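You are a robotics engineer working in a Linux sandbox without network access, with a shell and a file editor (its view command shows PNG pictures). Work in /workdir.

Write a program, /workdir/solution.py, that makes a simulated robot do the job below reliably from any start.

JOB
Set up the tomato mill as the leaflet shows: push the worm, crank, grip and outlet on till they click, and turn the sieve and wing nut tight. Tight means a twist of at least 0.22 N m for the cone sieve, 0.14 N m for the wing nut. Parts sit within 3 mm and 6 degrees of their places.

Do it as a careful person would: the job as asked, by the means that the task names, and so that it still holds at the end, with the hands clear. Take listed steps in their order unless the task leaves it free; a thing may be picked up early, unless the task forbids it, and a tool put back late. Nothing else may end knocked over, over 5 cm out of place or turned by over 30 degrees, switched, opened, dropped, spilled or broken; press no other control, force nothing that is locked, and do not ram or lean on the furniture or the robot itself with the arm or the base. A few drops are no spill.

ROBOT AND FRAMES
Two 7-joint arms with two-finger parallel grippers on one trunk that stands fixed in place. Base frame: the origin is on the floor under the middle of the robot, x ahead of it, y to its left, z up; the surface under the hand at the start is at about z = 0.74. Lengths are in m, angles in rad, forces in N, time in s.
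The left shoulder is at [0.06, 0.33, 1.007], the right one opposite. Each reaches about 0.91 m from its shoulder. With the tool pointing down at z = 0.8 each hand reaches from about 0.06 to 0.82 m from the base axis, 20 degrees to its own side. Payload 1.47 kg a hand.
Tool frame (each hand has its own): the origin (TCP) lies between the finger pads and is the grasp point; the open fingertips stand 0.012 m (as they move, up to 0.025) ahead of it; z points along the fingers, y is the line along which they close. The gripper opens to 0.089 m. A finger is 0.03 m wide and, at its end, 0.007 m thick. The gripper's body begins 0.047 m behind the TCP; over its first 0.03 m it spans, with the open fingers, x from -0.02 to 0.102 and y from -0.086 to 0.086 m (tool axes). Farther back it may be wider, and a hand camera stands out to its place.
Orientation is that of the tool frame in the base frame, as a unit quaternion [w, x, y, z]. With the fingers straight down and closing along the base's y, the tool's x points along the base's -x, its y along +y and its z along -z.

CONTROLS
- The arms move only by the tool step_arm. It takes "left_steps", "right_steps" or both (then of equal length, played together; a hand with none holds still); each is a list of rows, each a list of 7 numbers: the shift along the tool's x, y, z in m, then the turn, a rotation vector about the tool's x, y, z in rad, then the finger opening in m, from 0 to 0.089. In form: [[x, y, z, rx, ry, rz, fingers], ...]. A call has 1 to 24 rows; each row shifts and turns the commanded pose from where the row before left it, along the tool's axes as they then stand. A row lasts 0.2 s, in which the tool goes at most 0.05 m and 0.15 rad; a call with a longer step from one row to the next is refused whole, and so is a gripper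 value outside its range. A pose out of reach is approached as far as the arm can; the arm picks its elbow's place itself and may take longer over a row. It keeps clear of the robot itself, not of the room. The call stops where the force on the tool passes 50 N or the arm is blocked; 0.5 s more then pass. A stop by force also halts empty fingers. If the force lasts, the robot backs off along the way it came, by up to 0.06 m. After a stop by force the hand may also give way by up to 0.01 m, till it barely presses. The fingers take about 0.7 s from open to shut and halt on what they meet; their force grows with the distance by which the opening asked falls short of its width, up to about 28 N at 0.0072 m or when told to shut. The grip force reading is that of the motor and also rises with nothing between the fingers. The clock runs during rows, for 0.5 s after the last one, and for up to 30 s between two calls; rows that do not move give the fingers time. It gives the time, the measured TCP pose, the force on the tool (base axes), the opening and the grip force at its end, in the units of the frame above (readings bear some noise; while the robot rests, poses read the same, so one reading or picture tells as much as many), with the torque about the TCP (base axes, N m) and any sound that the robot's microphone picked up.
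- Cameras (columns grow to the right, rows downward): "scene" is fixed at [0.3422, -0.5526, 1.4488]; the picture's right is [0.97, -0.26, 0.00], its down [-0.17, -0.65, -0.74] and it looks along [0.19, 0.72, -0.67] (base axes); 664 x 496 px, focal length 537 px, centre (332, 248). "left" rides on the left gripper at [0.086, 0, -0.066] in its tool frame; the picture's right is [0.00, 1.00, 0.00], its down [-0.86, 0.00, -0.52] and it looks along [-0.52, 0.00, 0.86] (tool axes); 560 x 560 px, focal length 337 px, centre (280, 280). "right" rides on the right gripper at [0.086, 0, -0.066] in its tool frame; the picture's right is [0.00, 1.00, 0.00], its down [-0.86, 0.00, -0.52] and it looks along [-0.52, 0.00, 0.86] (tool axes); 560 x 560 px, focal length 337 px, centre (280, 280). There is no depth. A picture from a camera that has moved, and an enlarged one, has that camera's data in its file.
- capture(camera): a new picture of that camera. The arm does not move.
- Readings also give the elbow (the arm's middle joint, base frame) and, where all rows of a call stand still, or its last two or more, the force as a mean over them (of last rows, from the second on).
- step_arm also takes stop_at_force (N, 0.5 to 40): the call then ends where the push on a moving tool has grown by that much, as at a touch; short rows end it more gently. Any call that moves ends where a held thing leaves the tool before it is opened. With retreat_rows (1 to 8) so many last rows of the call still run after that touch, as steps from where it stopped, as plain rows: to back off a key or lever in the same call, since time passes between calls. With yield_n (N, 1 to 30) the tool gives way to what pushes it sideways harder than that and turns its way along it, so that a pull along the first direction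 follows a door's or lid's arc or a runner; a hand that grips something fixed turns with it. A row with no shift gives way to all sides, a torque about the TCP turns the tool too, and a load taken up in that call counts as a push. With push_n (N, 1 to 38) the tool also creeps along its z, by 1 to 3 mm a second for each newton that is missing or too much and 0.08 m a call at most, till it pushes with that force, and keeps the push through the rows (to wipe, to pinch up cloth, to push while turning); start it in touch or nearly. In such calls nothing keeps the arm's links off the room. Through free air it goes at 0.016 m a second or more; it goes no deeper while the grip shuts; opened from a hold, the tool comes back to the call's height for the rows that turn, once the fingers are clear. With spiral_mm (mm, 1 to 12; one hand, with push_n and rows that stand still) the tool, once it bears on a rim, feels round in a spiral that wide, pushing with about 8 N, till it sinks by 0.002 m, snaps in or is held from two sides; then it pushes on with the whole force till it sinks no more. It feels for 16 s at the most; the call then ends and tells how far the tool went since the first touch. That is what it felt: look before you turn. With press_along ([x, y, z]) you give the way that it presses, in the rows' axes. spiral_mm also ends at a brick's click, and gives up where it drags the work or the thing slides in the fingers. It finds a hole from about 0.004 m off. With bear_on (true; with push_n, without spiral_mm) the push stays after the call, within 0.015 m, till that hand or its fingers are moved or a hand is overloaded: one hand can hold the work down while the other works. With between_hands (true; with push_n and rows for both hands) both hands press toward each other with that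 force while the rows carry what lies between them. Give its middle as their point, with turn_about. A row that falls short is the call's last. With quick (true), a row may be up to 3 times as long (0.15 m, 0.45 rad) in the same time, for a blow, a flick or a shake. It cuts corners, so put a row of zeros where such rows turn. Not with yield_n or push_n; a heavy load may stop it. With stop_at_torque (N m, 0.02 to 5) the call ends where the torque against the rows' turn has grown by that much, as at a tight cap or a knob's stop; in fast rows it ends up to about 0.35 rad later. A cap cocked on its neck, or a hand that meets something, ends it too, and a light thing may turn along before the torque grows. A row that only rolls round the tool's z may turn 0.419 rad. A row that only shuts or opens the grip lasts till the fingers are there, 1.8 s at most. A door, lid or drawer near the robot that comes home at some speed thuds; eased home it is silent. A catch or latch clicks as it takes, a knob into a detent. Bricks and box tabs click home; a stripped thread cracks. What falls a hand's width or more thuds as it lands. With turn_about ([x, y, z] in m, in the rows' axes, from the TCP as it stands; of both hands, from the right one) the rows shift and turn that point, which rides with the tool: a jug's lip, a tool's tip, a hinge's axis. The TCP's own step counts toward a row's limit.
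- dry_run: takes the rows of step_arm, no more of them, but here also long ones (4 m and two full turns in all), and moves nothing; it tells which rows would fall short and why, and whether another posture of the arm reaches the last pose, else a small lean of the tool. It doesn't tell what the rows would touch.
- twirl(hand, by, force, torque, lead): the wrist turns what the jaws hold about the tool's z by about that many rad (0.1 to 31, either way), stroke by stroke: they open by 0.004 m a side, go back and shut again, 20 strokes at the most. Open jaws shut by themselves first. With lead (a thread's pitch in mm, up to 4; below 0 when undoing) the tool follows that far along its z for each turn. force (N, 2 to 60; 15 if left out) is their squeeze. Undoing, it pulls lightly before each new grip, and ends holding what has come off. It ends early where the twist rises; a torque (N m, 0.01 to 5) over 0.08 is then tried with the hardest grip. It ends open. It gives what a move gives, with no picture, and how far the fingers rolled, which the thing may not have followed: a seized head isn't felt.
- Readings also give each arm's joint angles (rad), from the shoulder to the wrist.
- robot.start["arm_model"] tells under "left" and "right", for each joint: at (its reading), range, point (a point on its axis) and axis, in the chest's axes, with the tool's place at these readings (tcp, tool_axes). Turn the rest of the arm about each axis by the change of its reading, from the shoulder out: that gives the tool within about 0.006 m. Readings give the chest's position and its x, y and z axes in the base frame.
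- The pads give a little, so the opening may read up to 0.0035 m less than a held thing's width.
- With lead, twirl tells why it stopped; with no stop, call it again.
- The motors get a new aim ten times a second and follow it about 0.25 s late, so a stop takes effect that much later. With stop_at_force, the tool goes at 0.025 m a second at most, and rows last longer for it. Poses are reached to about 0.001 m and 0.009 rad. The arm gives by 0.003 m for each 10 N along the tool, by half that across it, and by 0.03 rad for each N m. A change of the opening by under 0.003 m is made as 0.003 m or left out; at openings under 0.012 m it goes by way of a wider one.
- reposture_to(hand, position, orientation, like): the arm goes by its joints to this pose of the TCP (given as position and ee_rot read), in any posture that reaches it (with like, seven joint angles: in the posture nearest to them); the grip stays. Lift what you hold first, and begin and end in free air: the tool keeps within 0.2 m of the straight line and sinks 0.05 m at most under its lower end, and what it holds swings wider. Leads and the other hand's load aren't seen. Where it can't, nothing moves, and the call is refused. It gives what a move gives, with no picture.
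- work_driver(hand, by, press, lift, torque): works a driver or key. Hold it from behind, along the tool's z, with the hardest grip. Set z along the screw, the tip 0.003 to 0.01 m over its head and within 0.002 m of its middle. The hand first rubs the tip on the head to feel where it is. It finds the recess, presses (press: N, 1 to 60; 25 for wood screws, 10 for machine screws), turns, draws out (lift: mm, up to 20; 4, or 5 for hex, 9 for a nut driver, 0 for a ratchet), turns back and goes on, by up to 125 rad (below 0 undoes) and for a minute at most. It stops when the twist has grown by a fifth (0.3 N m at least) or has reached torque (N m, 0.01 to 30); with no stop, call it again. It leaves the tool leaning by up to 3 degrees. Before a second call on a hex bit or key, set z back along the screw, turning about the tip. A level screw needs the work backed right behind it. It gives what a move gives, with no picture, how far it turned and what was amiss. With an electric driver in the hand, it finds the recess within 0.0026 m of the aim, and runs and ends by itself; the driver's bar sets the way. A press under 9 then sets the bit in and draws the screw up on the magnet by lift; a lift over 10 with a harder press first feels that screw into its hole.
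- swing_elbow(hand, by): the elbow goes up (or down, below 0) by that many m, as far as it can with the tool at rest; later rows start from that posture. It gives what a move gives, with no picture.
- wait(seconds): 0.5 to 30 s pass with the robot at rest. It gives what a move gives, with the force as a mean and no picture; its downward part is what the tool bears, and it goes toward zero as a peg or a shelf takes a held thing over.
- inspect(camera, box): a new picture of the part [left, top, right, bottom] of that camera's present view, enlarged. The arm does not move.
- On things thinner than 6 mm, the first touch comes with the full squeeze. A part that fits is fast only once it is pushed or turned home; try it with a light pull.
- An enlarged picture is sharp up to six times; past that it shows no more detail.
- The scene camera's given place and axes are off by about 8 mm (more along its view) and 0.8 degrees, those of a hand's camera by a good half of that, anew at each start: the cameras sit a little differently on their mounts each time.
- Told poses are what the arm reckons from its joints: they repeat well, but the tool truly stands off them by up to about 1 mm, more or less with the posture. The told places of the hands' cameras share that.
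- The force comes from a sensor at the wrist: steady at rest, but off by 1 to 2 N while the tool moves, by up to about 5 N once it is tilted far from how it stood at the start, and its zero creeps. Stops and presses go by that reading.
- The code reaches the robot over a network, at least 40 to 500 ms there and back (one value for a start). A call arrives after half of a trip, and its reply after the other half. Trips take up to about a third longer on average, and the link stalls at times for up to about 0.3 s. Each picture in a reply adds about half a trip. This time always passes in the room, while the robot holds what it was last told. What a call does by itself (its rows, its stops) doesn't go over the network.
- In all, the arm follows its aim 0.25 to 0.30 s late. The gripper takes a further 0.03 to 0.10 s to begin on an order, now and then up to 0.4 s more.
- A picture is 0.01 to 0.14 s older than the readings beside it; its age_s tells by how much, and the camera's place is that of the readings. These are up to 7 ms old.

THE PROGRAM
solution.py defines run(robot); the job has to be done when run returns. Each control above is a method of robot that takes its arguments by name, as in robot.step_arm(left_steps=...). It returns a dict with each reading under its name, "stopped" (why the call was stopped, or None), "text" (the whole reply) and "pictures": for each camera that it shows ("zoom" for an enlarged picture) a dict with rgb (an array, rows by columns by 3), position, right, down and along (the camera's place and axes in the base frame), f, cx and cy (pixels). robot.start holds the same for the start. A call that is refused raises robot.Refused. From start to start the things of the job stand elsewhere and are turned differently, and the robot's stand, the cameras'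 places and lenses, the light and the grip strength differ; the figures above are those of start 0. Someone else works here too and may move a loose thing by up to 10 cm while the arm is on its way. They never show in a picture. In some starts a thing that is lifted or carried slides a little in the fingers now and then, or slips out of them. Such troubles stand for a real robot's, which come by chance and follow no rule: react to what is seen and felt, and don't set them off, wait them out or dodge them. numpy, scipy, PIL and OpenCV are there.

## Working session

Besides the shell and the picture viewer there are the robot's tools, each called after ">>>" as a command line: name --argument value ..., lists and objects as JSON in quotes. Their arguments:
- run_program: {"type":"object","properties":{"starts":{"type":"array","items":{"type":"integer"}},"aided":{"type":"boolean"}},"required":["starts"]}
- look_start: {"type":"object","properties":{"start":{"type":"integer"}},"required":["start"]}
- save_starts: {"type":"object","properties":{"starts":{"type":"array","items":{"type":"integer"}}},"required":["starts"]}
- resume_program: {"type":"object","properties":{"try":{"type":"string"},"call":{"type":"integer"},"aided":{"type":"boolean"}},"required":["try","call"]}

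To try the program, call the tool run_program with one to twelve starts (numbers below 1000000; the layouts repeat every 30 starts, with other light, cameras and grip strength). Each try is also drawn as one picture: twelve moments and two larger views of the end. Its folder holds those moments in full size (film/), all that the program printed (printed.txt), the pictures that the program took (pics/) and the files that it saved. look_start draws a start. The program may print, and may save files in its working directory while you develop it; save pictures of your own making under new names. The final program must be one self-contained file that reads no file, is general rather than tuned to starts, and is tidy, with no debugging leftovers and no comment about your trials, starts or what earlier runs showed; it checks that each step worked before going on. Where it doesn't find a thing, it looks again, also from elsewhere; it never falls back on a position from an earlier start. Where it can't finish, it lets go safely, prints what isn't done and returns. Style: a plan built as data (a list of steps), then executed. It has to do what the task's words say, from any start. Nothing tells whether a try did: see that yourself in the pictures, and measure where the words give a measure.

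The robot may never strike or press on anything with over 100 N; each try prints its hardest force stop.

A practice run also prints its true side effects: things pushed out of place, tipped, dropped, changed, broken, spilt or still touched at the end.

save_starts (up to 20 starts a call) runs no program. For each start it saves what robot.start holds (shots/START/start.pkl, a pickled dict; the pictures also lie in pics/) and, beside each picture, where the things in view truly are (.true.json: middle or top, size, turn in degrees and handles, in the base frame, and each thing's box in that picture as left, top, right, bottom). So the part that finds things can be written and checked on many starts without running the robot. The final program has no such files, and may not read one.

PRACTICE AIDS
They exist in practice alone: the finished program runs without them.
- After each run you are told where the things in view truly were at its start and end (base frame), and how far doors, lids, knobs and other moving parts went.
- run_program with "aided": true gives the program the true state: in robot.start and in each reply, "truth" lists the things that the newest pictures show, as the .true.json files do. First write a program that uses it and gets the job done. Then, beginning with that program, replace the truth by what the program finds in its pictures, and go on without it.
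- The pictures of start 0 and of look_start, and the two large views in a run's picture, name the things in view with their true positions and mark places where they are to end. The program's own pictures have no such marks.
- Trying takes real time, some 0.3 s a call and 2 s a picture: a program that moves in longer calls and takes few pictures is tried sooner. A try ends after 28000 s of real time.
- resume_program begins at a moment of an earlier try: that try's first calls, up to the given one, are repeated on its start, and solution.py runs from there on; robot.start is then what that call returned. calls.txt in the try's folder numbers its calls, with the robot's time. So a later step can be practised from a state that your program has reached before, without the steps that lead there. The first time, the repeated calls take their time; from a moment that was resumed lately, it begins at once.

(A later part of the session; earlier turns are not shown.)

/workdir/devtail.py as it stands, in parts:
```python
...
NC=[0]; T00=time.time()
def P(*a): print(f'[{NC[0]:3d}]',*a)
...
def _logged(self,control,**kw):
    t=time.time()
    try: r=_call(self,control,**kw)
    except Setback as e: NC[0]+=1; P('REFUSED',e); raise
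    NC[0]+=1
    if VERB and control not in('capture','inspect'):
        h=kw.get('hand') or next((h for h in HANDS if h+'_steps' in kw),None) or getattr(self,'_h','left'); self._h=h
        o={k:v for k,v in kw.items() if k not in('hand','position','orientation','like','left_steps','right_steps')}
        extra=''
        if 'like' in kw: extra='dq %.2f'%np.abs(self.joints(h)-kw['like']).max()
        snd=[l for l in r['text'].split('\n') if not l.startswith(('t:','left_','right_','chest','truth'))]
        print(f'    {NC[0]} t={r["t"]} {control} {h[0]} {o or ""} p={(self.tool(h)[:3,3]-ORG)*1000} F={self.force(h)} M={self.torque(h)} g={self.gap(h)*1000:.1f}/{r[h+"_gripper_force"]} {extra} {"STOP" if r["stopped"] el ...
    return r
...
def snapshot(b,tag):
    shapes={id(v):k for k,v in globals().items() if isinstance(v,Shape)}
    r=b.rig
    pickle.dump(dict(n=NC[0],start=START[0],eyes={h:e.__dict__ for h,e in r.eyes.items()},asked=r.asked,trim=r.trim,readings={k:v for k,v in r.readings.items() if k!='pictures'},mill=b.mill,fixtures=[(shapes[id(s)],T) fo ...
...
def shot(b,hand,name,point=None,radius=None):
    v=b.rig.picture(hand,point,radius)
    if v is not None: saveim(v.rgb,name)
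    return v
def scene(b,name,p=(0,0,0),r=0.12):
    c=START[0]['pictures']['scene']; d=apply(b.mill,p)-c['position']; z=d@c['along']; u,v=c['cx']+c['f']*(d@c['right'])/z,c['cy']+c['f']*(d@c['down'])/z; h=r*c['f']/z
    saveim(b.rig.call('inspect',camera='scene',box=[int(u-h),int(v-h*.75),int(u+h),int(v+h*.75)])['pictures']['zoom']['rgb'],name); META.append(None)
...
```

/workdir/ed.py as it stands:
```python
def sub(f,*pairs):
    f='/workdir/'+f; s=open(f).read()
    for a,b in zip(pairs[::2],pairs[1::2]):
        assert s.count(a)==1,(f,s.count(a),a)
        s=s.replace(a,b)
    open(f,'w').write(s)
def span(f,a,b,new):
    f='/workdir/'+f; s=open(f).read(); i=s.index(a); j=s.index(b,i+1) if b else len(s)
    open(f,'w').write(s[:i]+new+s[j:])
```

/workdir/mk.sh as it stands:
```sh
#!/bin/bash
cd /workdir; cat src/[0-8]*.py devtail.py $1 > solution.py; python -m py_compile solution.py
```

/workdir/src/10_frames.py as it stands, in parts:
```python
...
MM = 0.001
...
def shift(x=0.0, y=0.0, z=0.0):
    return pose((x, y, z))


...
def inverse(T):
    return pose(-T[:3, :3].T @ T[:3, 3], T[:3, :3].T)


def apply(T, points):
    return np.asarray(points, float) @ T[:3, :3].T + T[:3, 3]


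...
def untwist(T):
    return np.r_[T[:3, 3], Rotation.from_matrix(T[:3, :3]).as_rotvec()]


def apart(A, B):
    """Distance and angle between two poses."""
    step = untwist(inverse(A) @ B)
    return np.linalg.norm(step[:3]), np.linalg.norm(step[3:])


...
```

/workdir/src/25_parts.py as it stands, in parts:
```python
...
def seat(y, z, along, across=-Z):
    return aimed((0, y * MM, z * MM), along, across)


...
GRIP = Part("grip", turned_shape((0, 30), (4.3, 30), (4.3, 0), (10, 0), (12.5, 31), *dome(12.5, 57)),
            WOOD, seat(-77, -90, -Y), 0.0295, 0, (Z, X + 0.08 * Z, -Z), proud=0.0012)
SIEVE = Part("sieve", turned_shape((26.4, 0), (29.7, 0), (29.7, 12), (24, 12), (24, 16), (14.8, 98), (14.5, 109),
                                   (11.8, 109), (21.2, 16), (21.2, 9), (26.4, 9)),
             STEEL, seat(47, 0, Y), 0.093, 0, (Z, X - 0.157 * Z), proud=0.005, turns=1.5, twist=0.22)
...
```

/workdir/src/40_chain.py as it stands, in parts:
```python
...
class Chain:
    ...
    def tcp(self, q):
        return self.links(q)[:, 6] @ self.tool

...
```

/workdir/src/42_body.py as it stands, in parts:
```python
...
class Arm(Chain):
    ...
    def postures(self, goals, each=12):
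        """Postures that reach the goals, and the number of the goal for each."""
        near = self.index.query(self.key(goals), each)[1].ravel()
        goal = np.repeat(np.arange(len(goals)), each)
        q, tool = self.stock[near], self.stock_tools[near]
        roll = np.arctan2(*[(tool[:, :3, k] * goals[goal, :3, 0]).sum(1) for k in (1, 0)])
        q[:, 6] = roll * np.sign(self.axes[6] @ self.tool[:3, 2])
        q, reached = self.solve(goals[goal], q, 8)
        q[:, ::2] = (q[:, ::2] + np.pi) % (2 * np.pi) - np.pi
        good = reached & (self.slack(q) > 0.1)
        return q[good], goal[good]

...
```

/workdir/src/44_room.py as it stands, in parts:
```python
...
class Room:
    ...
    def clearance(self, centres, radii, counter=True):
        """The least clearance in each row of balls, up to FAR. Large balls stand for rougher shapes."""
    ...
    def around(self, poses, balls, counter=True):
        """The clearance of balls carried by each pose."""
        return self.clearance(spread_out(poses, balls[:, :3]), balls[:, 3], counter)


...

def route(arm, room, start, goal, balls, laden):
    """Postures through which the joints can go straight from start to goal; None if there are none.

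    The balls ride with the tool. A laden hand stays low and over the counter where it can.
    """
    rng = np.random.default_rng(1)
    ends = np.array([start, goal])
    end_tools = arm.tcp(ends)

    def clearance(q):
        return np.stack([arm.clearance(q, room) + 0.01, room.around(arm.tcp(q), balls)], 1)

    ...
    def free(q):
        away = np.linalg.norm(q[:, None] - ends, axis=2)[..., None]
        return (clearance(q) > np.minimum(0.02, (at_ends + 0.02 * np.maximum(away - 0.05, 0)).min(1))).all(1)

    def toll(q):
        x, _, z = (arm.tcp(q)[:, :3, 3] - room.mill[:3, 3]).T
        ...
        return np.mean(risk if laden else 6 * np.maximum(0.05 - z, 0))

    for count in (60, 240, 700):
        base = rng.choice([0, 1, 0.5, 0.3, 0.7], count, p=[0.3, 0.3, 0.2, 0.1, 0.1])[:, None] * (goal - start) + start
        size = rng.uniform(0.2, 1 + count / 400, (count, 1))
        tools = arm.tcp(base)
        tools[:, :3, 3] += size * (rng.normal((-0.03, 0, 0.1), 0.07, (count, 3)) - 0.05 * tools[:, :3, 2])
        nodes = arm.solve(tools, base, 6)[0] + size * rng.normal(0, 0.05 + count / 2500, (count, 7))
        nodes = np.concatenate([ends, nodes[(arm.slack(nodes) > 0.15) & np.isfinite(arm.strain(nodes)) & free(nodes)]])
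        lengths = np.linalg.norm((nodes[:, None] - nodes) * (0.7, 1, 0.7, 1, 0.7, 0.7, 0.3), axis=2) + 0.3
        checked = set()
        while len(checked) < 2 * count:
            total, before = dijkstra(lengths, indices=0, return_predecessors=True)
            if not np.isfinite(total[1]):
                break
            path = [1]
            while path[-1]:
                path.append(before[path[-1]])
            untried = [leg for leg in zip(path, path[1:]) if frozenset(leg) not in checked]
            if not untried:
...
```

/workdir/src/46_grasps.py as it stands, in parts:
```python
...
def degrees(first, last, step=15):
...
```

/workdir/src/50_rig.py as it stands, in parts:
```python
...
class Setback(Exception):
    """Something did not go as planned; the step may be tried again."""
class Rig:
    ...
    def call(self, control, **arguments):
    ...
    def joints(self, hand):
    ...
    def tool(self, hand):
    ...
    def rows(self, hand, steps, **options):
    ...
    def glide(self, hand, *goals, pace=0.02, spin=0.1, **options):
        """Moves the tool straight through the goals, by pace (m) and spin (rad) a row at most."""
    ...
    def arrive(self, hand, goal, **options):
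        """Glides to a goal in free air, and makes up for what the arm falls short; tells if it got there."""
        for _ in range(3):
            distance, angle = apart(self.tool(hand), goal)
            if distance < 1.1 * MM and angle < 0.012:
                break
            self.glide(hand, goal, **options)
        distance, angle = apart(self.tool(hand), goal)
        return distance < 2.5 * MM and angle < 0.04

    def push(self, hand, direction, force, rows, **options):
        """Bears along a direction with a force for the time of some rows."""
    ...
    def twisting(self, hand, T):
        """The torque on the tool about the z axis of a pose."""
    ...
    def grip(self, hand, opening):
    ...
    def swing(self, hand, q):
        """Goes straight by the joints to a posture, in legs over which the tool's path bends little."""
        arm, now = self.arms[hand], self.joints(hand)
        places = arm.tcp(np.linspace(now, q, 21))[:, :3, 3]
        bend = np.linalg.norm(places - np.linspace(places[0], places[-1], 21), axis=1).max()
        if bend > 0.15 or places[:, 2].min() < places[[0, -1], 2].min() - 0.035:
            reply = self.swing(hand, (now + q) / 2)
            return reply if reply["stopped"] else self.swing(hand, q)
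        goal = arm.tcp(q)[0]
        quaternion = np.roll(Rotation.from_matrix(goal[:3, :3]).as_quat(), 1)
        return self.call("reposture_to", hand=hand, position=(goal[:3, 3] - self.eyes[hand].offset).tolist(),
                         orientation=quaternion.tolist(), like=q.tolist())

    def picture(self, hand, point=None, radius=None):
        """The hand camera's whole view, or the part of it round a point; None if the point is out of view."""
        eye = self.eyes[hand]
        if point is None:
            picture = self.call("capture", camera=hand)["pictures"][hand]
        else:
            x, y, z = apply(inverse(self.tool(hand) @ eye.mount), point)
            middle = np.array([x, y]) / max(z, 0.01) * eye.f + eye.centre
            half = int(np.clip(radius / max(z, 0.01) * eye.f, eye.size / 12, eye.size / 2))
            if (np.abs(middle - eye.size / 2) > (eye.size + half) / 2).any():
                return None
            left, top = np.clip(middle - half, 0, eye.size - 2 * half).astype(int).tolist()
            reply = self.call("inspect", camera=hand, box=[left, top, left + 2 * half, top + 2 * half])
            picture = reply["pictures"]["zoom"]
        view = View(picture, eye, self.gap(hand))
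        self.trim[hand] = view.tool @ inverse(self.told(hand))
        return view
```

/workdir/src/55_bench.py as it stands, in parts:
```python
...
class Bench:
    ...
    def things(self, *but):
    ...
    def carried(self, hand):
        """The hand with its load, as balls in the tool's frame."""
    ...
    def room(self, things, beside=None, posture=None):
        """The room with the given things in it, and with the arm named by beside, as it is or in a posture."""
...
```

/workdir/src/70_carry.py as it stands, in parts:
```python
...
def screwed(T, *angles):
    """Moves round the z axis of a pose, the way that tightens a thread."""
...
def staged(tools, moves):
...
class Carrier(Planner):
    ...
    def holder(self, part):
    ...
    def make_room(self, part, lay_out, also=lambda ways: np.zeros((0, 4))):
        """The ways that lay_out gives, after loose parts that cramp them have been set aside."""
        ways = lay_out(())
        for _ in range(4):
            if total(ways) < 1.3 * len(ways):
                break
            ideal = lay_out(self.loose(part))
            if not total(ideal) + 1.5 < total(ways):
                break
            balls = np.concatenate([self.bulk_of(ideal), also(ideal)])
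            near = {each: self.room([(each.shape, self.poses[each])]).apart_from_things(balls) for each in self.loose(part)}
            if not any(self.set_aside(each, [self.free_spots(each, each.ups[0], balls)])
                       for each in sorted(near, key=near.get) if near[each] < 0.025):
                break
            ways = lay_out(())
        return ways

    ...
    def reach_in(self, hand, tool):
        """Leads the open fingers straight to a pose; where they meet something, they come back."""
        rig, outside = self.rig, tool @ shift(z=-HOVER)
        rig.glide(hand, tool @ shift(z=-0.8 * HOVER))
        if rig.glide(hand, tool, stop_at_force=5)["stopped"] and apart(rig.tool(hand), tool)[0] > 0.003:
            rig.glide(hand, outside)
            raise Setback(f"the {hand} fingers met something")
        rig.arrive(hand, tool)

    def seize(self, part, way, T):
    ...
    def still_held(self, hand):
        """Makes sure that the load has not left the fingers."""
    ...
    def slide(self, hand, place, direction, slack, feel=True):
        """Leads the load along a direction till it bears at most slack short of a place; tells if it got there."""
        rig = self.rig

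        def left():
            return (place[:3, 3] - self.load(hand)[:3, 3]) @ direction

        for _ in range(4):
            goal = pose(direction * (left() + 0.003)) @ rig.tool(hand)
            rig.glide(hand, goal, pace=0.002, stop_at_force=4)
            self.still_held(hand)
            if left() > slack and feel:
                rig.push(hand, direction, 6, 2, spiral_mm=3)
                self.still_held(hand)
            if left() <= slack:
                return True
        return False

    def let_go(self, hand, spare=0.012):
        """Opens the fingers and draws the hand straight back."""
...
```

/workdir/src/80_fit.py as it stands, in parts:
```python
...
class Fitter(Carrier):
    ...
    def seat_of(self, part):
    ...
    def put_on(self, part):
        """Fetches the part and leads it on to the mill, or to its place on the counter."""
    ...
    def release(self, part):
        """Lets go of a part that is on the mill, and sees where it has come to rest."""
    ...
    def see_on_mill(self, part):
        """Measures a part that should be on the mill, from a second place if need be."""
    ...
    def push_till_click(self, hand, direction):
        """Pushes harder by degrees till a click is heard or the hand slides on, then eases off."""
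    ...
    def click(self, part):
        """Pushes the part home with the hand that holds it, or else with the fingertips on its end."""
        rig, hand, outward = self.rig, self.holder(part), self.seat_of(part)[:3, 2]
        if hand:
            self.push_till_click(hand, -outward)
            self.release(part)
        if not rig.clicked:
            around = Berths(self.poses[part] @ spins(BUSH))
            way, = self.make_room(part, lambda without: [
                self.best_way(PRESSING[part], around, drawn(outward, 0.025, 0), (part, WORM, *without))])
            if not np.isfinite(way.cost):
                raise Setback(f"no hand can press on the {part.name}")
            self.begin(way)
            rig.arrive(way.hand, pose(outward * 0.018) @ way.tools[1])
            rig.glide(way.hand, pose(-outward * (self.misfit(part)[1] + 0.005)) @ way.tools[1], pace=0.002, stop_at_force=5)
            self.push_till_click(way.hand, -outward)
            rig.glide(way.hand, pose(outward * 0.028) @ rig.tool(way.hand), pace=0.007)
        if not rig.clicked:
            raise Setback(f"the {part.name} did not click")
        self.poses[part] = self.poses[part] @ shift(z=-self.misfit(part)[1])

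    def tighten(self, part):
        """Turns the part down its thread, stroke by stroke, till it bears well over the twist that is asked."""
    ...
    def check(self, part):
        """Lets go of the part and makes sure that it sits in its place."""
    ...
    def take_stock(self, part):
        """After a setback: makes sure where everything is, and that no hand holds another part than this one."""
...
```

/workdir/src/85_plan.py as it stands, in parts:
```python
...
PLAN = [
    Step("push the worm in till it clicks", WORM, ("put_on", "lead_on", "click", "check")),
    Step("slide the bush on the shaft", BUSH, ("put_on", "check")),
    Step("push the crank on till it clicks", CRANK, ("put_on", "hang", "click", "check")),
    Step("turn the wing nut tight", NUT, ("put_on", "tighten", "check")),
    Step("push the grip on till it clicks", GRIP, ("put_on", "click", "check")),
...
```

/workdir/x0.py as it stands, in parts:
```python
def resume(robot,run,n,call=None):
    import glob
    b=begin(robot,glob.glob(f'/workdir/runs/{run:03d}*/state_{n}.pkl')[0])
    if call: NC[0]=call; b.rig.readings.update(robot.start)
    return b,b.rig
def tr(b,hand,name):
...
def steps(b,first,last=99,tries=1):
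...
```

```bash
cd /workdir && python - <<'E'
from ed import *
span('src/44_room.py','''        checked = set()
''',None,'''        proven = np.full_like(lengths, np.inf)
        for tried in range(2 * count):
            hope, path = shortest(lengths)
            cost, safe_path = shortest(proven)
            if not np.isfinite(hope):
                break
            if cost < hope * (1.001 + (tried / 50) ** 2):
                return nodes[safe_path[1:]]
            a, b = next(leg for leg in zip(path, path[1:]) if not np.isfinite(proven[leg]))
            q = np.linspace(nodes[a], nodes[b], int(lengths[a, b] / 0.04))[1:-1]
            clear = free(q[::5]).all() and free(q).all()
            length = lengths[a, b] * (1 + toll(q)) if clear else np.inf
            lengths[a, b] = lengths[b, a] = proven[a, b] = proven[b, a] = length
    return None


''')
sub('src/44_room.py','''def route(arm''','''def shortest(lengths):
    """The length and the nodes of the shortest path from node 0 to node 1."""
    reached, before = dijkstra(lengths, indices=1, return_predecessors=True)
    path = [0]
    while before[path[-1]] >= 0:
        path.append(before[path[-1]])
    return reached[0], path


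def route(arm''')
sub('src/70_carry.py','''        if rig.glide(hand, tool, stop_at_force=5)["stopped"] and apart(rig.tool(hand), tool)[0] > 0.003:
            rig.glide(hand, outside)
            raise Setback(f"the {hand} fingers met something")
        rig.arrive(hand, tool)
''','''        if not rig.glide(hand, tool, stop_at_force=5)["stopped"]:
            rig.arrive(hand, tool, stop_at_force=4)
        elif apart(rig.tool(hand), tool)[0] > 0.003:
            rig.glide(hand, outside)
            raise Setback(f"the {hand} fingers met something")
''')
sub('src/50_rig.py','''        """Glides to a goal in free air, and makes up for what the arm falls short; tells if it got there."""
        for _ in range(3):
            distance, angle = apart(self.tool(hand), goal)
            if distance < 1.1 * MM and angle < 0.012:
                break
            self.glide(hand, goal, **options)
        distance, angle = apart(self.tool(hand), goal)
        return distance < 2.5 * MM and angle < 0.04
''','''        """Glides to a goal in free air, and makes up for what the arm falls short."""
        for _ in range(3):
            distance, angle = apart(self.tool(hand), goal)
            if distance < 1.1 * MM and angle < 0.012 or self.glide(hand, goal, **options)["stopped"]:
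                break
''')
sub('x0.py',"    if call: NC[0]=call; b.rig.readings.update(robot.start)","    if call: NC[0]=call\n    b.rig.readings.update(robot.start)")
E
python t12.py | tail -3
cat > e3.py <<'E'
def run(robot):
    b,r=resume(robot,36,540)
    b.take_stock(GRIP)
    steps(b,4,4,1)
E
./mk.sh "x0.py e3.py"
```

```text
[-3.05 -2.02 -3.05 -0.05 -3.05 -1.66 -3.05] [3.05 2.06 3.05 3.16 3.05 3.11 3.05]
[[ 0.28  0.16  0.06  2.08  0.16  1.17 -2.58]
 [-1.65 -1.4   2.01  1.29  0.6   0.57  2.38]] 0.6128129959106445
```

>>> resume_program --try "036_start0" --call 540 --aided true

```text
start 0: the program ran to its end; ended at 904 s after 3 calls; force stops 0; side effects: tm grip is still touched; picture: runs/037_start0/film.png
truly, at the start (base frame, m): brass bush middle [0.642, -0.152, 0.745], turned -152.0 degrees; red hopper middle [0.436, 0.39, 0.778], turned 28.0 degrees; beech pusher middle [0.498, -0.118, 0.796], turned 177.0 degrees; sauce dish middle [0.657, 0.298, 0.758], turned 63.0 degrees; skin cup middle [0.721, 0.121, 0.763], turned 150.0 degrees; white worm middle [0.431, 0.171, 0.766], turned 88.0 degrees; cone sieve middle [0.515, 0.238, 0.794], turned 110.0 degrees; skin outlet middle [0.631, 0.141, 0.759], turned -26.0 degrees; mill crank middle [0.501, -0.019, 0.752], turned -9.0 degrees; wing nut middle [0.377, -0.178, 0.753], turned 72.0 degrees; crank grip middle [0.706, -0.129, 0.768], turned -20.0 degrees; oak stave middle [0.545, -0.249, 0.801], turned -180.0 degrees; worm rest middle [0.43, 0.16, 0.751], turned -92.0 degrees
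truly, at the end (base frame, m): brass bush middle [0.65, -0.032, 0.87], turned -180.0 degrees; red hopper middle [0.436, 0.39, 0.778], turned 28.0 degrees; beech pusher middle [0.44, -0.019, 0.796], turned 177.0 degrees; sauce dish middle [0.657, 0.298, 0.758], turned 63.0 degrees; skin cup middle [0.721, 0.121, 0.763], turned 150.0 degrees; white worm middle [0.65, 0.044, 0.87], turned -180.0 degrees; cone sieve middle [0.399, -0.165, 0.794], turned -72.0 degrees; skin outlet middle [0.631, 0.141, 0.759], turned -26.0 degrees; mill crank middle [0.65, -0.062, 0.825], turned 180.0 degrees; wing nut middle [0.65, -0.07, 0.87], turned -180.0 degrees; crank grip middle [0.432, 0.156, 0.868], turned 104.0 degrees; worm rest middle [0.43, 0.16, 0.751], turned -92.0 degrees; oak spacer middle [0.425, -0.37, 0.755], turned 90.0 degrees; oak stave middle [0.545, -0.301, 0.801], turned -180.0 degrees; oak stave middle [0.545, -0.249, 0.801], turned -180.0 degrees; strainer disc middle [0.44, -0.265, 0.752], turned 90.0 degrees
```

```bash
cd /workdir && ./sh 300 4 0.6
```

```text
/workdir/runs/037_start0
[541] load grip 0.8387376825308996 change in tool [ 0.12 -0.01 -0.32 0.1 0.24 0.13] middle [-124.07 133.26 -76.78]
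[541] TRUTH crank grip [-124.31 133.65 -77.02] yaw 110.0 tilt 90 {}
[541] ===== push the grip on till it clicks
[541] > put_on (grip)
[541] > line_up (left .)
 542 t=903.6 reposture_to l p=[-202.07 141. 11.31] F=[ 0.5 -0.8 0.7] M=[ 0.14 0.04 -0.05] g=24.0/27.9 dq 0.06 
[543] REFUSED reposture_to was refused: it found no way there; nothing moved
push the grip on till it clicks: reposture_to was refused: it found no way there; nothing moved
[543] SNAPSHOT grip FAILED real 98s cpu 4s
```

```bash
cd /workdir && cat > e4.py <<'E'
def run(robot):
    b,r=resume(robot,37,543,542); h='left'; arm=r.arms[h]
    q0=r.joints(h); q1=np.array([-1.65,-1.4,2.01,1.29,0.6,0.57,2.38]); q2=q1*[1,-1,1,1,1,1,1]+[np.pi,0,-np.pi,0,0,0,0]
    for goal in (q1,q2):
        P('goal',goal); pl=arm.tcp(np.linspace(q0,goal,9))[:,:3,3]; P((pl-ORG)*1000)
        qs=np.linspace(q0,goal,60); room=b.room(b.things(),'right'); c=min(arm.clearance(qs,room).min(),room.around(arm.tcp(qs),b.carried(h)).min()); P(c)
        if c<0.005: continue
        done=[q0]
        for q in np.linspace(q0,goal,5)[1:]:
            try: r.swing(h,q); P(r.joints(h),r.readings['left_elbow']); done.append(q)
            except Setback: break
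        for q in done[-2::-1]: r.swing(h,q)
E
./mk.sh "x0.py e4.py"; tail -2 runs/037*/calls.txt
```

```text
541 900.4 s inspect
542 903.6 s reposture_to
```

>>> resume_program --try "037_start0" --call 542

```text
start 0: the program ran to its end; ended at 924 s after 8 calls; force stops 0; side effects: tm grip is still touched; picture: runs/038_start0/film.png
truly, at the start (base frame, m): brass bush middle [0.642, -0.152, 0.745], turned -152.0 degrees; red hopper middle [0.436, 0.39, 0.778], turned 28.0 degrees; beech pusher middle [0.498, -0.118, 0.796], turned 177.0 degrees; sauce dish middle [0.657, 0.298, 0.758], turned 63.0 degrees; skin cup middle [0.721, 0.121, 0.763], turned 150.0 degrees; white worm middle [0.431, 0.171, 0.766], turned 88.0 degrees; cone sieve middle [0.515, 0.238, 0.794], turned 110.0 degrees; skin outlet middle [0.631, 0.141, 0.759], turned -26.0 degrees; mill crank middle [0.501, -0.019, 0.752], turned -9.0 degrees; wing nut middle [0.377, -0.178, 0.753], turned 72.0 degrees; crank grip middle [0.706, -0.129, 0.768], turned -20.0 degrees; oak stave middle [0.545, -0.249, 0.801], turned -180.0 degrees; worm rest middle [0.43, 0.16, 0.751], turned -92.0 degrees
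truly, at the end (base frame, m): brass bush middle [0.65, -0.032, 0.87], turned -180.0 degrees; red hopper middle [0.436, 0.39, 0.778], turned 28.0 degrees; beech pusher middle [0.44, -0.019, 0.796], turned 177.0 degrees; sauce dish middle [0.657, 0.298, 0.758], turned 63.0 degrees; skin cup middle [0.721, 0.121, 0.763], turned 150.0 degrees; white worm middle [0.65, 0.044, 0.87], turned -180.0 degrees; cone sieve middle [0.399, -0.165, 0.794], turned -72.0 degrees; skin outlet middle [0.631, 0.141, 0.759], turned -26.0 degrees; mill crank middle [0.65, -0.062, 0.825], turned 180.0 degrees; wing nut middle [0.65, -0.07, 0.87], turned -180.0 degrees; crank grip middle [0.435, 0.157, 0.869], turned 104.0 degrees; worm rest middle [0.43, 0.16, 0.751], turned -92.0 degrees; oak spacer middle [0.425, -0.37, 0.755], turned 90.0 degrees; oak stave middle [0.545, -0.301, 0.801], turned -180.0 degrees; oak stave middle [0.545, -0.249, 0.801], turned -180.0 degrees; strainer disc middle [0.44, -0.265, 0.752], turned 90.0 degrees
```

```bash
cd /workdir && ./lg "" 200
```

```text
/workdir/runs/038_start0
[542] goal [-1.65 -1.4 2.01 1.29 0.6 0.57 2.38]
[542] [[-202.65 141.53 11.53]
 [-142.98 110.77 143.75]
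 [-124.6 84.67 283.14]
 [-141.16 38.55 392.99]
 [-165.04 -37.91 441.47]
 [-164.82 -129.45 410.41]
 [-126.37 -200.88 300.05]
 [ -63.49 -216.94 128.39]
 [ -10.77 -163.82 -74.65]]
[542] 0.012652809
 543 t=907.3 reposture_to l p=[-125.19 83.15 283.98] F=[-0.1 -0.7 0.5] M=[0.13 0.02 0.03] g=24.0/27.8 dq 0.09 
[543] [-0.08 -0.23 0.43 1.88 0.24 1.02 -1.33] [0.0431, 0.306, 1.3031]
 544 t=909.6 reposture_to l p=[-165.08 -39.96 441.07] F=[-0.3 -0.8 0.8] M=[0.1 0.08 0.09] g=24.0/27.8 dq 0.02 
[544] [-0.65 -0.61 1.01 1.68 0.36 0.87 -0.09] [-0.0288, 0.2061, 1.2628]
 545 t=912.0 reposture_to l p=[-126.38 -201.78 300.05] F=[-0.2 -0.9 0.5] M=[0.08 0.08 0.12] g=24.0/27.6 dq 0.01 
[545] [-1.16 -1.01 1.51 1.48 0.49 0.73 1.14] [0.009, 0.083, 1.166]
 546 t=914.2 reposture_to l p=[ -10.79 -164.69 -75.11] F=[-0.4 -0.8 0.5] M=[0.07 0.03 0.07] g=24.0/27.5 dq 0.04 
[546] [-1.64 -1.42 1.99 1.29 0.64 0.58 2.36] [0.129, 0.0412, 1.031]
 547 t=916.6 reposture_to l p=[-127.18 -201.88 300.45] F=[-0.7 -0.6 0.8] M=[0.06 0.08 0.08] g=24.0/27.8 dq 0.01 
 548 t=918.9 reposture_to l p=[-165.68 -39.26 441.27] F=[-0.4 -1.1 0.7] M=[0.13 0.08 0.12] g=24.0/27.6 dq 0.02 
 549 t=921.1 reposture_to l p=[-124.49 83.75 283.78] F=[-0.3 -0.9 0.9] M=[0.17 0.03 0.05] g=24.0/27.7 dq 0.03 
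 550 t=923.4 reposture_to l p=[-202.47 141.5 11.31] F=[ 0.5 -0.8 0.9] M=[ 0.13 0.02 -0.04] g=24.0/28.1 dq 0.02 
[550] goal [ 1.49 1.4 -1.13 1.29 0.6 0.57 2.38]
[550] [[-202.65 141.53 11.53]
 [-167. 123.16 -23.64]
 [-132.09 109.48 -60.34]
 [ -97.09 97.33 -92.5 ]
 [ -61.73 81.05 -114.38]
 [ -27.93 52.95 -122.18]
 [ -1.32 5.17 -115.34]
 [ 8.47 -67.35 -97.18]
 [ -10.73 -163.82 -74.55]]
[550] -0.03874464
```

```bash
cd /workdir && python - <<'E'
from ed import *
sub('src/42_body.py','''        q[:, ::2] = (q[:, ::2] + np.pi) % (2 * np.pi) - np.pi
''','''        backwards = np.cos(q[:, 0]) + np.cos(q[:, 2]) < 0
        q[backwards, :3] = q[backwards, :3] * (1, -1, 1) + (np.pi, 0, np.pi)
        q[:, ::2] = (q[:, ::2] + np.pi) % (2 * np.pi) - np.pi
''')
span('src/50_rig.py','''        if bend > 0.15 or places''','''    def picture''','''        dip, span = places[[0, -1], 2].min() - places[:, 2].min(), np.abs(q - now).max()
        if bend < 0.15 and dip < 0.035:
            goal = arm.tcp(q)[0]
            quaternion = np.roll(Rotation.from_matrix(goal[:3, :3]).as_quat(), 1)
            try:
                return self.call("reposture_to", hand=hand, position=(goal[:3, 3] - self.eyes[hand].offset).tolist(),
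                                 orientation=quaternion.tolist(), like=q.tolist())
            except Setback:
                if span < 0.2:
                    raise
        reply = self.swing(hand, (now + q) / 2)
        return reply if reply["stopped"] else self.swing(hand, q)

''')
sub('devtail.py',"except Setback as e: NC[0]+=1; P(","except Setback as e: P(")
E
cat > e3.py <<'E'
def run(robot):
    b,r=resume(robot,37,543,542)
    b.take_stock(GRIP)
    steps(b,4,4,1)
E
./mk.sh "x0.py e3.py"
```

```text
(no output)
```

>>> resume_program --try "037_start0" --call 542 --aided true

```text
start 0: the program ran to its end; ended at 958 s after 19 calls; force stops 0; side effects: none; picture: runs/039_start0/film.png
truly, at the start (base frame, m): brass bush middle [0.642, -0.152, 0.745], turned -152.0 degrees; red hopper middle [0.436, 0.39, 0.778], turned 28.0 degrees; beech pusher middle [0.498, -0.118, 0.796], turned 177.0 degrees; sauce dish middle [0.657, 0.298, 0.758], turned 63.0 degrees; skin cup middle [0.721, 0.121, 0.763], turned 150.0 degrees; white worm middle [0.431, 0.171, 0.766], turned 88.0 degrees; cone sieve middle [0.515, 0.238, 0.794], turned 110.0 degrees; skin outlet middle [0.631, 0.141, 0.759], turned -26.0 degrees; mill crank middle [0.501, -0.019, 0.752], turned -9.0 degrees; wing nut middle [0.377, -0.178, 0.753], turned 72.0 degrees; crank grip middle [0.706, -0.129, 0.768], turned -20.0 degrees; oak stave middle [0.545, -0.249, 0.801], turned -180.0 degrees; worm rest middle [0.43, 0.16, 0.751], turned -92.0 degrees
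truly, at the end (base frame, m): brass bush middle [0.65, -0.032, 0.87], turned -180.0 degrees; red hopper middle [0.436, 0.39, 0.778], turned 28.0 degrees; beech pusher middle [0.44, -0.019, 0.796], turned 177.0 degrees; sauce dish middle [0.657, 0.298, 0.758], turned 63.0 degrees; skin cup middle [0.721, 0.121, 0.763], turned 150.0 degrees; white worm middle [0.65, 0.044, 0.87], turned -180.0 degrees; cone sieve middle [0.399, -0.165, 0.794], turned -72.0 degrees; skin outlet middle [0.631, 0.141, 0.759], turned -26.0 degrees; mill crank middle [0.65, -0.062, 0.825], turned 179.0 degrees; wing nut middle [0.65, -0.07, 0.87], turned -180.0 degrees; crank grip middle [0.649, -0.086, 0.78], turned 0.0 degrees; oak stave middle [0.585, -0.249, 0.801], turned -180.0 degrees; oak stave middle [0.625, -0.249, 0.801], turned -180.0 degrees; oak stave middle [0.545, -0.249, 0.801], turned -180.0 degrees; oak stave middle [0.665, -0.249, 0.801], turned -180.0 degrees; oak stave middle [0.705, -0.249, 0.801], turned -180.0 degrees
```

```bash
cd /workdir && ./sh 300 4 0.6
```

```text
/workdir/runs/039_start0
[543] load grip 0.8029953643307801 change in tool [ 0.08 0.06 -0.11 0.11 0.18 -0.05] middle [-217.95 136.9 -1.21]
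[543] TRUTH crank grip [-218.31 137.65 -2.02] yaw 104.0 tilt 100 {}
[543] ===== push the grip on till it clicks
[543] > put_on (grip)
[543] > line_up (left .)
 544 t=911.5 reposture_to l p=[-159.79 80.41 -8.3 ] F=[ 0.4 -1. 0.4] M=[0.13 0.07 0.01] g=24.0/27.9 dq 0.06 
 545 t=915.2 reposture_to l p=[-104.19 -174.64 -31.1 ] F=[ 0. -0.9 0.3] M=[0.07 0.06 0.08] g=24.0/27.8 dq 0.01 
 546 t=916.4 reposture_to l p=[ -11.13 -161.44 -78.95] F=[-0.2 0. 0.4] M=[ 0. 0.03 -0.01] g=24.0/27.9 dq 0.04 
 547 t=917.5 wait l p=[ -10.83 -161.04 -78.75] F=[-0.5 -0.7 0.9] M=[0.05 0.06 0.05] g=24.0/27.5 
[548] load grip 0.8435548138910817 change in tool [-0.03 0.03 0.05 0.1 -0.18 0.02] middle [ 0.2 -147.15 -89.59]
[548] TRUTH crank grip [ 0.69 -146.35 -90.02] yaw 0.0 tilt 90 {}
 549 t=918.9 l p=[ -10.76 -155.74 -79.16] F=[ 0. -0.9 0.7] M=[0.08 0.09 0.09] g=24.0/27.8 
[549] < line_up (left .) . cpu 1.1
[549] > slide (left . . .)
 550 t=921.1 l {stop_at_force: 4} p=[ -11.55 -143.24 -79.05] F=[-2.8 0.6 1.4] M=[0.12 0.09 0.19] g=24.0/27.9 STOP | stopped in row 8 (left hand): dF
 551 t=941.4 l {push_n: 6, spiral_mm: 3} p=[ -12.42 -119.64 -79.62] F=[-14. -3.6 1.8] M=[0.08 0.21 0.22] g=24.0/28.1 | the left tool went since the first touch: [-0.0005, 0.0004, -0.0008]
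[551] < slide (left . . .) True cpu 0.0
[551] > click (grip)
 552 t=943.5 l {push_n: 8, yield_n: 2} p=[ -13.22 -119.13 -79.42] F=[-2.6 -6.7 -0.4] M=[0.01 0.11 0.14] g=24.0/28.1 
 553 t=945.6 l {push_n: 12, yield_n: 2} p=[ -13.52 -118.83 -79.32] F=[ 0.2 -11. -0.5] M=[0.02 0.13 0.09] g=24.0/28.3 
 554 t=947.6 l {push_n: 16, yield_n: 2} p=[ -13.72 -118.63 -79.42] F=[ 0.3 -14.8 -0.2] M=[0.05 0.08 0.03] g=24.0/27.7 
 555 t=949.7 l {push_n: 20, yield_n: 2} p=[ -13.62 -118.43 -79.32] F=[ 1. -19.6 -1.3] M=[-0.01 0.09 -0.01] g=24.0/28.1 
 556 t=951.8 l {push_n: 24, yield_n: 2} p=[ -13.72 -117.03 -79.52] F=[ 0.7 -23.2 -1.1] M=[-0.06 0.08 -0.02] g=24.0/27.5 | heard: snap
 557 t=954.5 l {push_n: 1, yield_n: 2} p=[ -13.22 -117.73 -79.72] F=[-1.3 -1.4 2.8] M=[0.09 0.13 0.07] g=24.0/28.2 
 558 t=955.6 l p=[ -13.12 -117.43 -80.92] F=[-0.3 -1.1 1. ] M=[0.09 0.08 0.11] g=36.1/0.0 
 559 t=957.5 l p=[ -58.5 -122.82 -41.8 ] F=[-0.1 -0.6 0.6] M=[0.05 0.06 0.06] g=36.1/0.2 
[560] on mill grip 0.90 161 [-0.35 -1.08 -0.63] tilt 0.4 roll -130.8 middle [ -1.08 -104.87 -89.8 ]
[560] TRUTH crank grip [ -1.31 -104.35 -90.02] yaw 0.0 tilt 90 {}
[560] > check (grip)
[561] on mill grip 0.90 162 [-0.43 -1.05 -0.61] tilt 0.4 roll -130.9 middle [ -1.05 -104.89 -89.72]
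[561] TRUTH crank grip [ -1.31 -104.35 -90.02] yaw 0.0 tilt 90 {}
[561] SNAPSHOT grip done real 57s cpu 5s
```

```bash
cd /workdir && python - <<'E'
from ed import *
sub('src/25_parts.py',"seat(-77, -90, -Y), 0.0295","seat(-76.4, -90, -Y), 0.030")
sub('src/80_fit.py','''            self.push_till_click(hand, -outward)
            self.release(part)
        if not rig.clicked:
''','''            self.push_till_click(hand, -outward)
            self.let_go(hand)
        if not rig.clicked:
            self.see_on_mill(part)
''')
sub('src/70_carry.py','''            if left() > slack and feel:
                rig.push(hand, direction, 6, 2, spiral_mm=3)
                self.still_held(hand)
''','''            stuck_at = left()
            if feel and left() > slack:
                rig.push(hand, direction, 5, 10, yield_n=2)
            if feel and left() > max(slack, stuck_at - 0.003):
                rig.push(hand, direction, 6, 2, spiral_mm=3)
            self.still_held(hand)
''',"for _ in range(4):\n            goal =","for _ in range(5):\n            goal =")
E
cat > e3.py <<'E'
def run(robot):
    b,r=resume(robot,39,561)
    st=PLAN[5]; b.put_on(SIEVE); snapshot(b,'sieve on'); tr(b,b.holder(SIEVE),'sieve'); scene(b,'scene',(0,0.08,0))
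    b.tighten(SIEVE); snapshot(b,'tight'); b.check(SIEVE); snapshot(b,'ok')
E
./mk.sh "x0.py e3.py"
```

```text
(no output)
```

>>> resume_program --try "039_start0" --call 561 --aided true

```text
start 0: the program ran to its end; ended at 1047 s after 47 calls; force stops 0; side effects: none; picture: runs/040_start0/film.png
truly, at the start (base frame, m): brass bush middle [0.642, -0.152, 0.745], turned -152.0 degrees; red hopper middle [0.436, 0.39, 0.778], turned 28.0 degrees; beech pusher middle [0.498, -0.118, 0.796], turned 177.0 degrees; sauce dish middle [0.657, 0.298, 0.758], turned 63.0 degrees; skin cup middle [0.721, 0.121, 0.763], turned 150.0 degrees; white worm middle [0.431, 0.171, 0.766], turned 88.0 degrees; cone sieve middle [0.515, 0.238, 0.794], turned 110.0 degrees; skin outlet middle [0.631, 0.141, 0.759], turned -26.0 degrees; mill crank middle [0.501, -0.019, 0.752], turned -9.0 degrees; wing nut middle [0.377, -0.178, 0.753], turned 72.0 degrees; crank grip middle [0.706, -0.129, 0.768], turned -20.0 degrees; oak stave middle [0.545, -0.249, 0.801], turned -180.0 degrees; worm rest middle [0.43, 0.16, 0.751], turned -92.0 degrees
truly, at the end (base frame, m): brass bush middle [0.65, -0.032, 0.87], turned -180.0 degrees; red hopper middle [0.436, 0.39, 0.778], turned 28.0 degrees; beech pusher middle [0.44, -0.019, 0.796], turned 177.0 degrees; sauce dish middle [0.657, 0.298, 0.758], turned 63.0 degrees; skin cup middle [0.721, 0.121, 0.763], turned 150.0 degrees; white worm middle [0.65, 0.044, 0.87], turned -180.0 degrees; cone sieve middle [0.65, 0.121, 0.87], turned -180.0 degrees; skin outlet middle [0.631, 0.141, 0.759], turned -26.0 degrees; mill crank middle [0.65, -0.062, 0.825], turned 179.0 degrees; wing nut middle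 [0.65, -0.07, 0.87], turned -180.0 degrees; crank grip middle [0.649, -0.086, 0.78], turned 0.0 degrees; tomato mill leaflet middle [0.889, 0.179, 0.873], turned -88.0 degrees; worm rest middle [0.43, 0.16, 0.751], turned -92.0 degrees; oak stave middle [0.625, -0.249, 0.801], turned -180.0 degrees; oak stave middle [0.665, -0.249, 0.801], turned -180.0 degrees; oak stave middle [0.585, -0.249, 0.801], turned -180.0 degrees
```

```bash
cd /workdir && ./sh 300 4 0.6
```

```text
/workdir/runs/040_start0
[561] > put_on (sieve)
[561] < handling (sieve . . ()) (Way(0.20 left w43 tilt50 at [-250. -181. -130.] z [ 0.54 -0.54 -0.64]) Way(0.17 left w43 tilt50 at [ 0. 52. -0.] z [-0. -0.64 -0.77])) cpu 1.6
[561] > pick (sieve Way(0.20 left w43 tilt50 at [-250. -181. -130.] z [ 0.54 -0.54 -0.64]))
 562 t=965.1 reposture_to l p=[-282.77 -120.38 22.93] F=[-0.4 -0.8 0.8] M=[0.16 0.03 0.1 ] g=36.1/0.0 dq 0.03 
 563 t=966.3 reposture_to l p=[-288.06 -142.21 -35.09] F=[-0.3 -0.6 1.2] M=[0.15 0.07 0.06] g=36.1/0.0 dq 0.07 
 564 t=967.4 wait l p=[-288.06 -142.01 -34.69] F=[ 0. -0.7 1.2] M=[0.16 0.09 0.05] g=36.1/0.0 
 565 t=968.5 l p=[-287.96 -142.01 -34.69] F=[-0.1 -0.8 1.1] M=[0.17 0.08 0.06] g=58.7/0.1 
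[566] close_look left sieve 0.77 [ 399.62 -165.78 794.62] moved [3.63 0. ]
[567] < glance (left) False cpu 0.2
[569] close_look right sieve 0.79 [ 399.92 -166.72 794.56] moved [4.54 0. ]
[569] < glance (right) False cpu 0.7
 570 t=971.7 l p=[-282.11 -153.08 -43.14] F=[-0.1 -1. 1.2] M=[0.19 0.09 0.08] g=58.7/0.1 
 571 t=974.3 l {stop_at_force: 5} p=[-256.55 -177.89 -74.66] F=[-0.2 -0.8 1. ] M=[0.15 0.07 0.07] g=58.7/0.0 
 572 t=976.1 l p=[-256.55 -177.89 -74.46] F=[-0.2 -0.9 1.1] M=[0.14 0.06 0.08] g=44.4/27.6 
 573 t=977.8 l p=[-256.76 -177.94 -34.26] F=[-0.2 -0.8 0.1] M=[0.16 0.07 0.07] g=44.4/27.6 
[574] load sieve 0.7716351185672242 change in tool [ 0.63 0.19 -0.54 -0.08 0.05 -0.05] middle [-250.86 -183.87 -34.56]
[574] TRUTH cone sieve [-251.31 -183.35 -35.02] yaw -72.0 tilt 0 {}
[574] > line_up (left .)
 575 t=981.5 reposture_to l p=[-162.19 -110.44 3.68] F=[-0.2 -0.9 -0.3] M=[0.12 0.03 0.07] g=44.4/27.5 dq 0.01 
 576 t=984.4 reposture_to l p=[-93.97 273.92 -33.56] F=[ 0.1 -1.2 -0.1] M=[0.2 0.03 0. ] g=44.4/28.0 dq 0.01 
 577 t=986.7 reposture_to l p=[ 0.68 205.46 8.56] F=[ 0.1 -1. 0.2] M=[ 0.22 0.02 -0.02] g=44.4/27.8 dq 0.02 
 578 t=987.8 wait l p=[ 0.78 205.46 8.66] F=[ 0. -0.9 0.2] M=[ 0.21 0.01 -0.02] g=44.4/27.5 
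[579] load sieve 0.7814134023072444 change in tool [ 0.08 -0.17 0.09 -0.04 -0.08 0.14] middle [ -0.52 205.7 0.25]
[579] TRUTH cone sieve [ -1.31 205.65 -0.02] yaw 0.0 tilt 90 {}
 580 t=989.1 l p=[ 0.41 201.21 8.8 ] F=[ 0. -1.1 0.3] M=[ 0.25 0.01 -0.01] g=44.4/27.7 
[580] < line_up (left .) . cpu 0.9
[580] > slide (left . . .)
 581 t=994.6 l {stop_at_force: 4} p=[ 0.62 153.11 8.33] F=[ 0. -0.8 0.4] M=[ 0.22 0.01 -0.01] g=44.4/27.2 
 582 t=1000.2 l {stop_at_force: 4} p=[ 0.34 110.92 7.48] F=[-0.3 -0.5 0.7] M=[ 0.18 0.05 -0.09] g=44.4/27.1 STOP | stopped in row 24 (left hand): dF
 583 t=1002.9 l {push_n: 5, yield_n: 2} p=[ -0.07 105.51 9.07] F=[-2.6 5. 2.2] M=[ 0.17 -0.01 -0.19] g=44.0/26.5 
[583] < slide (left . . .) True cpu 0.0
[583] SNAPSHOT sieve on real 100s cpu 7s
[584] TRUTH cone sieve [ -0.31 105.65 -0.02] yaw 0.0 tilt 90 {}
[585] > tighten (sieve)
 586 t=1005.1 l p=[ 0.23 105.9 8.88] F=[ 0.3 -0.9 1.3] M=[ 0.22 0.04 -0.04] g=55.7/0.1 
 587 t=1007.5 l p=[ 0.88 140.23 53.64] F=[ 0.2 -0.8 1.2] M=[ 0.21 0.02 -0.04] g=55.7/0.0 
[588] on mill sieve 0.78 136 [-0.38 0.18 3.68] tilt 0.0 roll -134.7 middle [ -0.11 105.18 0.38]
[588] TRUTH cone sieve [ -0.31 105.65 -0.02] yaw 0.0 tilt 90 {}
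[588] < best_way ((. . . . . .) . ((. .) (. .) (. .) (. .) (. .) (. .)) (siev Way(0.13 left w59 tilt90 at [ 0. 49. -0.] z [ 0.25 -0. -0.97]) cpu 0.6
 589 t=1010.1 reposture_to l p=[-25.33 81.71 88.75] F=[-0.3 -1.1 1. ] M=[ 0.19 -0.02 -0.01] g=55.7/0.1 dq 0.05 
 590 t=1012.1 reposture_to l p=[-17.37 65.54 66.62] F=[ 0. -1.2 1. ] M=[0.17 0.04 0.04] g=55.7/0.1 dq 0.01 
 591 t=1013.3 wait l p=[-17.37 65.44 66.72] F=[ 0. -1.2 0.9] M=[0.18 0.04 0.04] g=55.7/0.2 
 592 t=1014.4 l p=[-17.37 65.44 66.72] F=[-0.1 -1.1 0.9] M=[0.17 0.03 0.04] g=71.5/0.1 
 593 t=1016.0 l p=[-14.99 65.05 55.41] F=[ 0.3 -0.9 1.1] M=[0.13 0.09 0.03] g=71.5/0.0 
 594 t=1018.6 l {stop_at_force: 5} p=[-1.25 65.5 8.59] F=[ 0.2 -0.9 0.6] M=[0.13 0.06 0.03] g=71.5/0.1 
 595 t=1020.5 l p=[-2.46 65.3 8.4 ] F=[-3.2 -0.9 1.6] M=[0.12 0.02 0.06] g=58.3/28.1 
 596 t=1023.5 l {stop_at_torque: 0.43000000000000005} p=[-8.87 64.22 1.9 ] F=[-2.2 -3.8 0.9] M=[-0.02 0.19 0.26] g=58.3/27.1 
[596] twist 0.194
 597 t=1024.6 l p=[-8.16 65.62 2.1 ] F=[-0.3 -1.3 0.9] M=[0.05 0.12 0.18] g=70.8/0.1 
[597] twist 0.127
 598 t=1026.9 l p=[-1.66 64.5 7.79] F=[ 0.6 -1.1 0.7] M=[0.15 0.12 0.04] g=70.8/0.1 
 599 t=1028.5 l p=[-2.56 65.3 7.9 ] F=[-2.7 -0.1 1.5] M=[0.15 0.06 0.03] g=59.2/28.3 
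 600 t=1031.6 l {stop_at_torque: 0.43000000000000005} p=[-8.47 64.12 1.7 ] F=[-3.3 -1.7 0.9] M=[0.04 0.21 0.17] g=59.2/28.2 
[600] twist 0.212
 601 t=1032.8 l p=[-7.16 64.71 2.9 ] F=[-0.2 -1.1 0.7] M=[0.04 0.09 0.15] g=71.5/0.0 
[601] twist 0.095
 602 t=1035.9 l p=[-2.06 66.1 7.2 ] F=[ 0.4 -1. 0.9] M=[0.14 0.08 0.03] g=71.5/0.0 
 603 t=1038.7 l p=[-2.26 66.1 7.1 ] F=[ 1. -1.5 0.9] M=[0.14 0.02 0.01] g=59.2/28.0 
 604 t=1042.1 l {stop_at_torque: 0.43000000000000005} p=[-7.37 65.12 1.5 ] F=[-2.4 -2.9 0.8] M=[-0.08 0.49 0.18] g=59.2/27.6 
[604] twist 0.492
 605 t=1043.2 l p=[-6.76 66.21 3.2 ] F=[-0.2 -1.2 1. ] M=[0.04 0.13 0.17] g=71.5/0.0 
[605] twist 0.136
 606 t=1045.5 l p=[-2.16 65.3 8.4 ] F=[ 0. -1.4 0.8] M=[0.18 0.04 0.04] g=71.5/0.1 
 607 t=1047.0 l p=[-17.27 66.24 66.82] F=[ 0.1 -0.9 0.7] M=[0.14 0.05 0.03] g=71.5/0.0 
[607] SNAPSHOT tight real 144s cpu 8s
[607] > check (sieve)
[608] on mill sieve 0.77 132 [-0.62 0.16 0.63] tilt 0.1 roll 0.1 middle [ -0.05 102.13 0.71]
[608] TRUTH cone sieve [ -0.31 102.65 -0.02] yaw -180.0 tilt 90 {}
[608] SNAPSHOT ok real 145s cpu 9s
```

```bash
cd /workdir && cat > e4.py <<'E'
def run(robot):
    b,r=resume(robot,40,608); h='left'; T=b.seat_of(SIEVE)
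    b.reach_in(h,r.tool(h)@shift(z=0.06)); r.twisting(h,T); r.grip(h,0); T0=r.tool(h); r.twisting(h,T)
    step=untwist(inverse(T0)@staged(T0,screwed(T,0.025))[0]); shot(b,h,'a',apply(T,0.03*Z),0.05)
    for k in range(10):
        r.rows(h,[step,np.zeros(6),np.zeros(6),np.zeros(6)]); P('angle',np.degrees(apart(T0,r.tool(h))[1]))
        if r.twisting(h,T)>1.4: break
    shot(b,h,'b',apply(T,0.03*Z),0.05)
    r.grip(h,0.071); r.twisting(h,T)
E
./mk.sh "x0.py e4.py"
```

```text
(no output)
```

>>> resume_program --try "040_start0" --call 608 --aided true

```text
start 0: the program ran to its end; ended at 1074 s after 17 calls; force stops 0; side effects: none; picture: runs/041_start0/film.png
truly, at the start (base frame, m): brass bush middle [0.642, -0.152, 0.745], turned -152.0 degrees; red hopper middle [0.436, 0.39, 0.778], turned 28.0 degrees; beech pusher middle [0.498, -0.118, 0.796], turned 177.0 degrees; sauce dish middle [0.657, 0.298, 0.758], turned 63.0 degrees; skin cup middle [0.721, 0.121, 0.763], turned 150.0 degrees; white worm middle [0.431, 0.171, 0.766], turned 88.0 degrees; cone sieve middle [0.515, 0.238, 0.794], turned 110.0 degrees; skin outlet middle [0.631, 0.141, 0.759], turned -26.0 degrees; mill crank middle [0.501, -0.019, 0.752], turned -9.0 degrees; wing nut middle [0.377, -0.178, 0.753], turned 72.0 degrees; crank grip middle [0.706, -0.129, 0.768], turned -20.0 degrees; oak stave middle [0.545, -0.249, 0.801], turned -180.0 degrees; worm rest middle [0.43, 0.16, 0.751], turned -92.0 degrees
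truly, at the end (base frame, m): brass bush middle [0.65, -0.032, 0.87], turned -180.0 degrees; red hopper middle [0.436, 0.39, 0.778], turned 28.0 degrees; beech pusher middle [0.44, -0.019, 0.796], turned 177.0 degrees; sauce dish middle [0.657, 0.298, 0.758], turned 63.0 degrees; skin cup middle [0.721, 0.121, 0.763], turned 150.0 degrees; cone sieve middle [0.65, 0.121, 0.87], turned -180.0 degrees; skin outlet middle [0.631, 0.141, 0.759], turned -26.0 degrees; mill crank middle [0.65, -0.062, 0.825], turned 179.0 degrees; wing nut middle [0.65, -0.07, 0.87], turned -180.0 degrees; crank grip middle [0.649, -0.086, 0.78], turned 0.0 degrees; tomato mill leaflet middle [0.889, 0.179, 0.873], turned -88.0 degrees; worm rest middle [0.43, 0.16, 0.751], turned -92.0 degrees; oak stave middle [0.625, -0.249, 0.801], turned -180.0 degrees; oak stave middle [0.665, -0.249, 0.801], turned -180.0 degrees; oak stave middle [0.585, -0.249, 0.801], turned -180.0 degrees; oak stave middle [0.705, -0.249, 0.801], turned -180.0 degrees
```

```bash
cd /workdir && ./sh 200 2 1 | grep -v "^ 6"; grep -h heard runs/041*/log.txt
```

```text
/workdir/runs/041_start0
[611] twist 0.106
[612] twist -0.195
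[614] angle 0.6605274343920859
[614] twist 0.408
[615] angle 1.2942176388816546
[615] twist 1.019
[616] angle 2.6222636704400295
[616] twist 0.854
[617] angle 4.073231343759859
[617] twist 0.774
[618] angle 5.956093497320647
[618] twist 0.843
[619] angle 7.441135390104355
[619] twist 0.744
[620] angle 8.843374621728916
[620] twist 0.655
[621] angle 10.508597301114529
[621] twist 0.627
[622] angle 11.995349197681628
[622] twist 0.613
[623] angle 13.331180066544436
[623] twist 0.546
[625] twist 0.096
```

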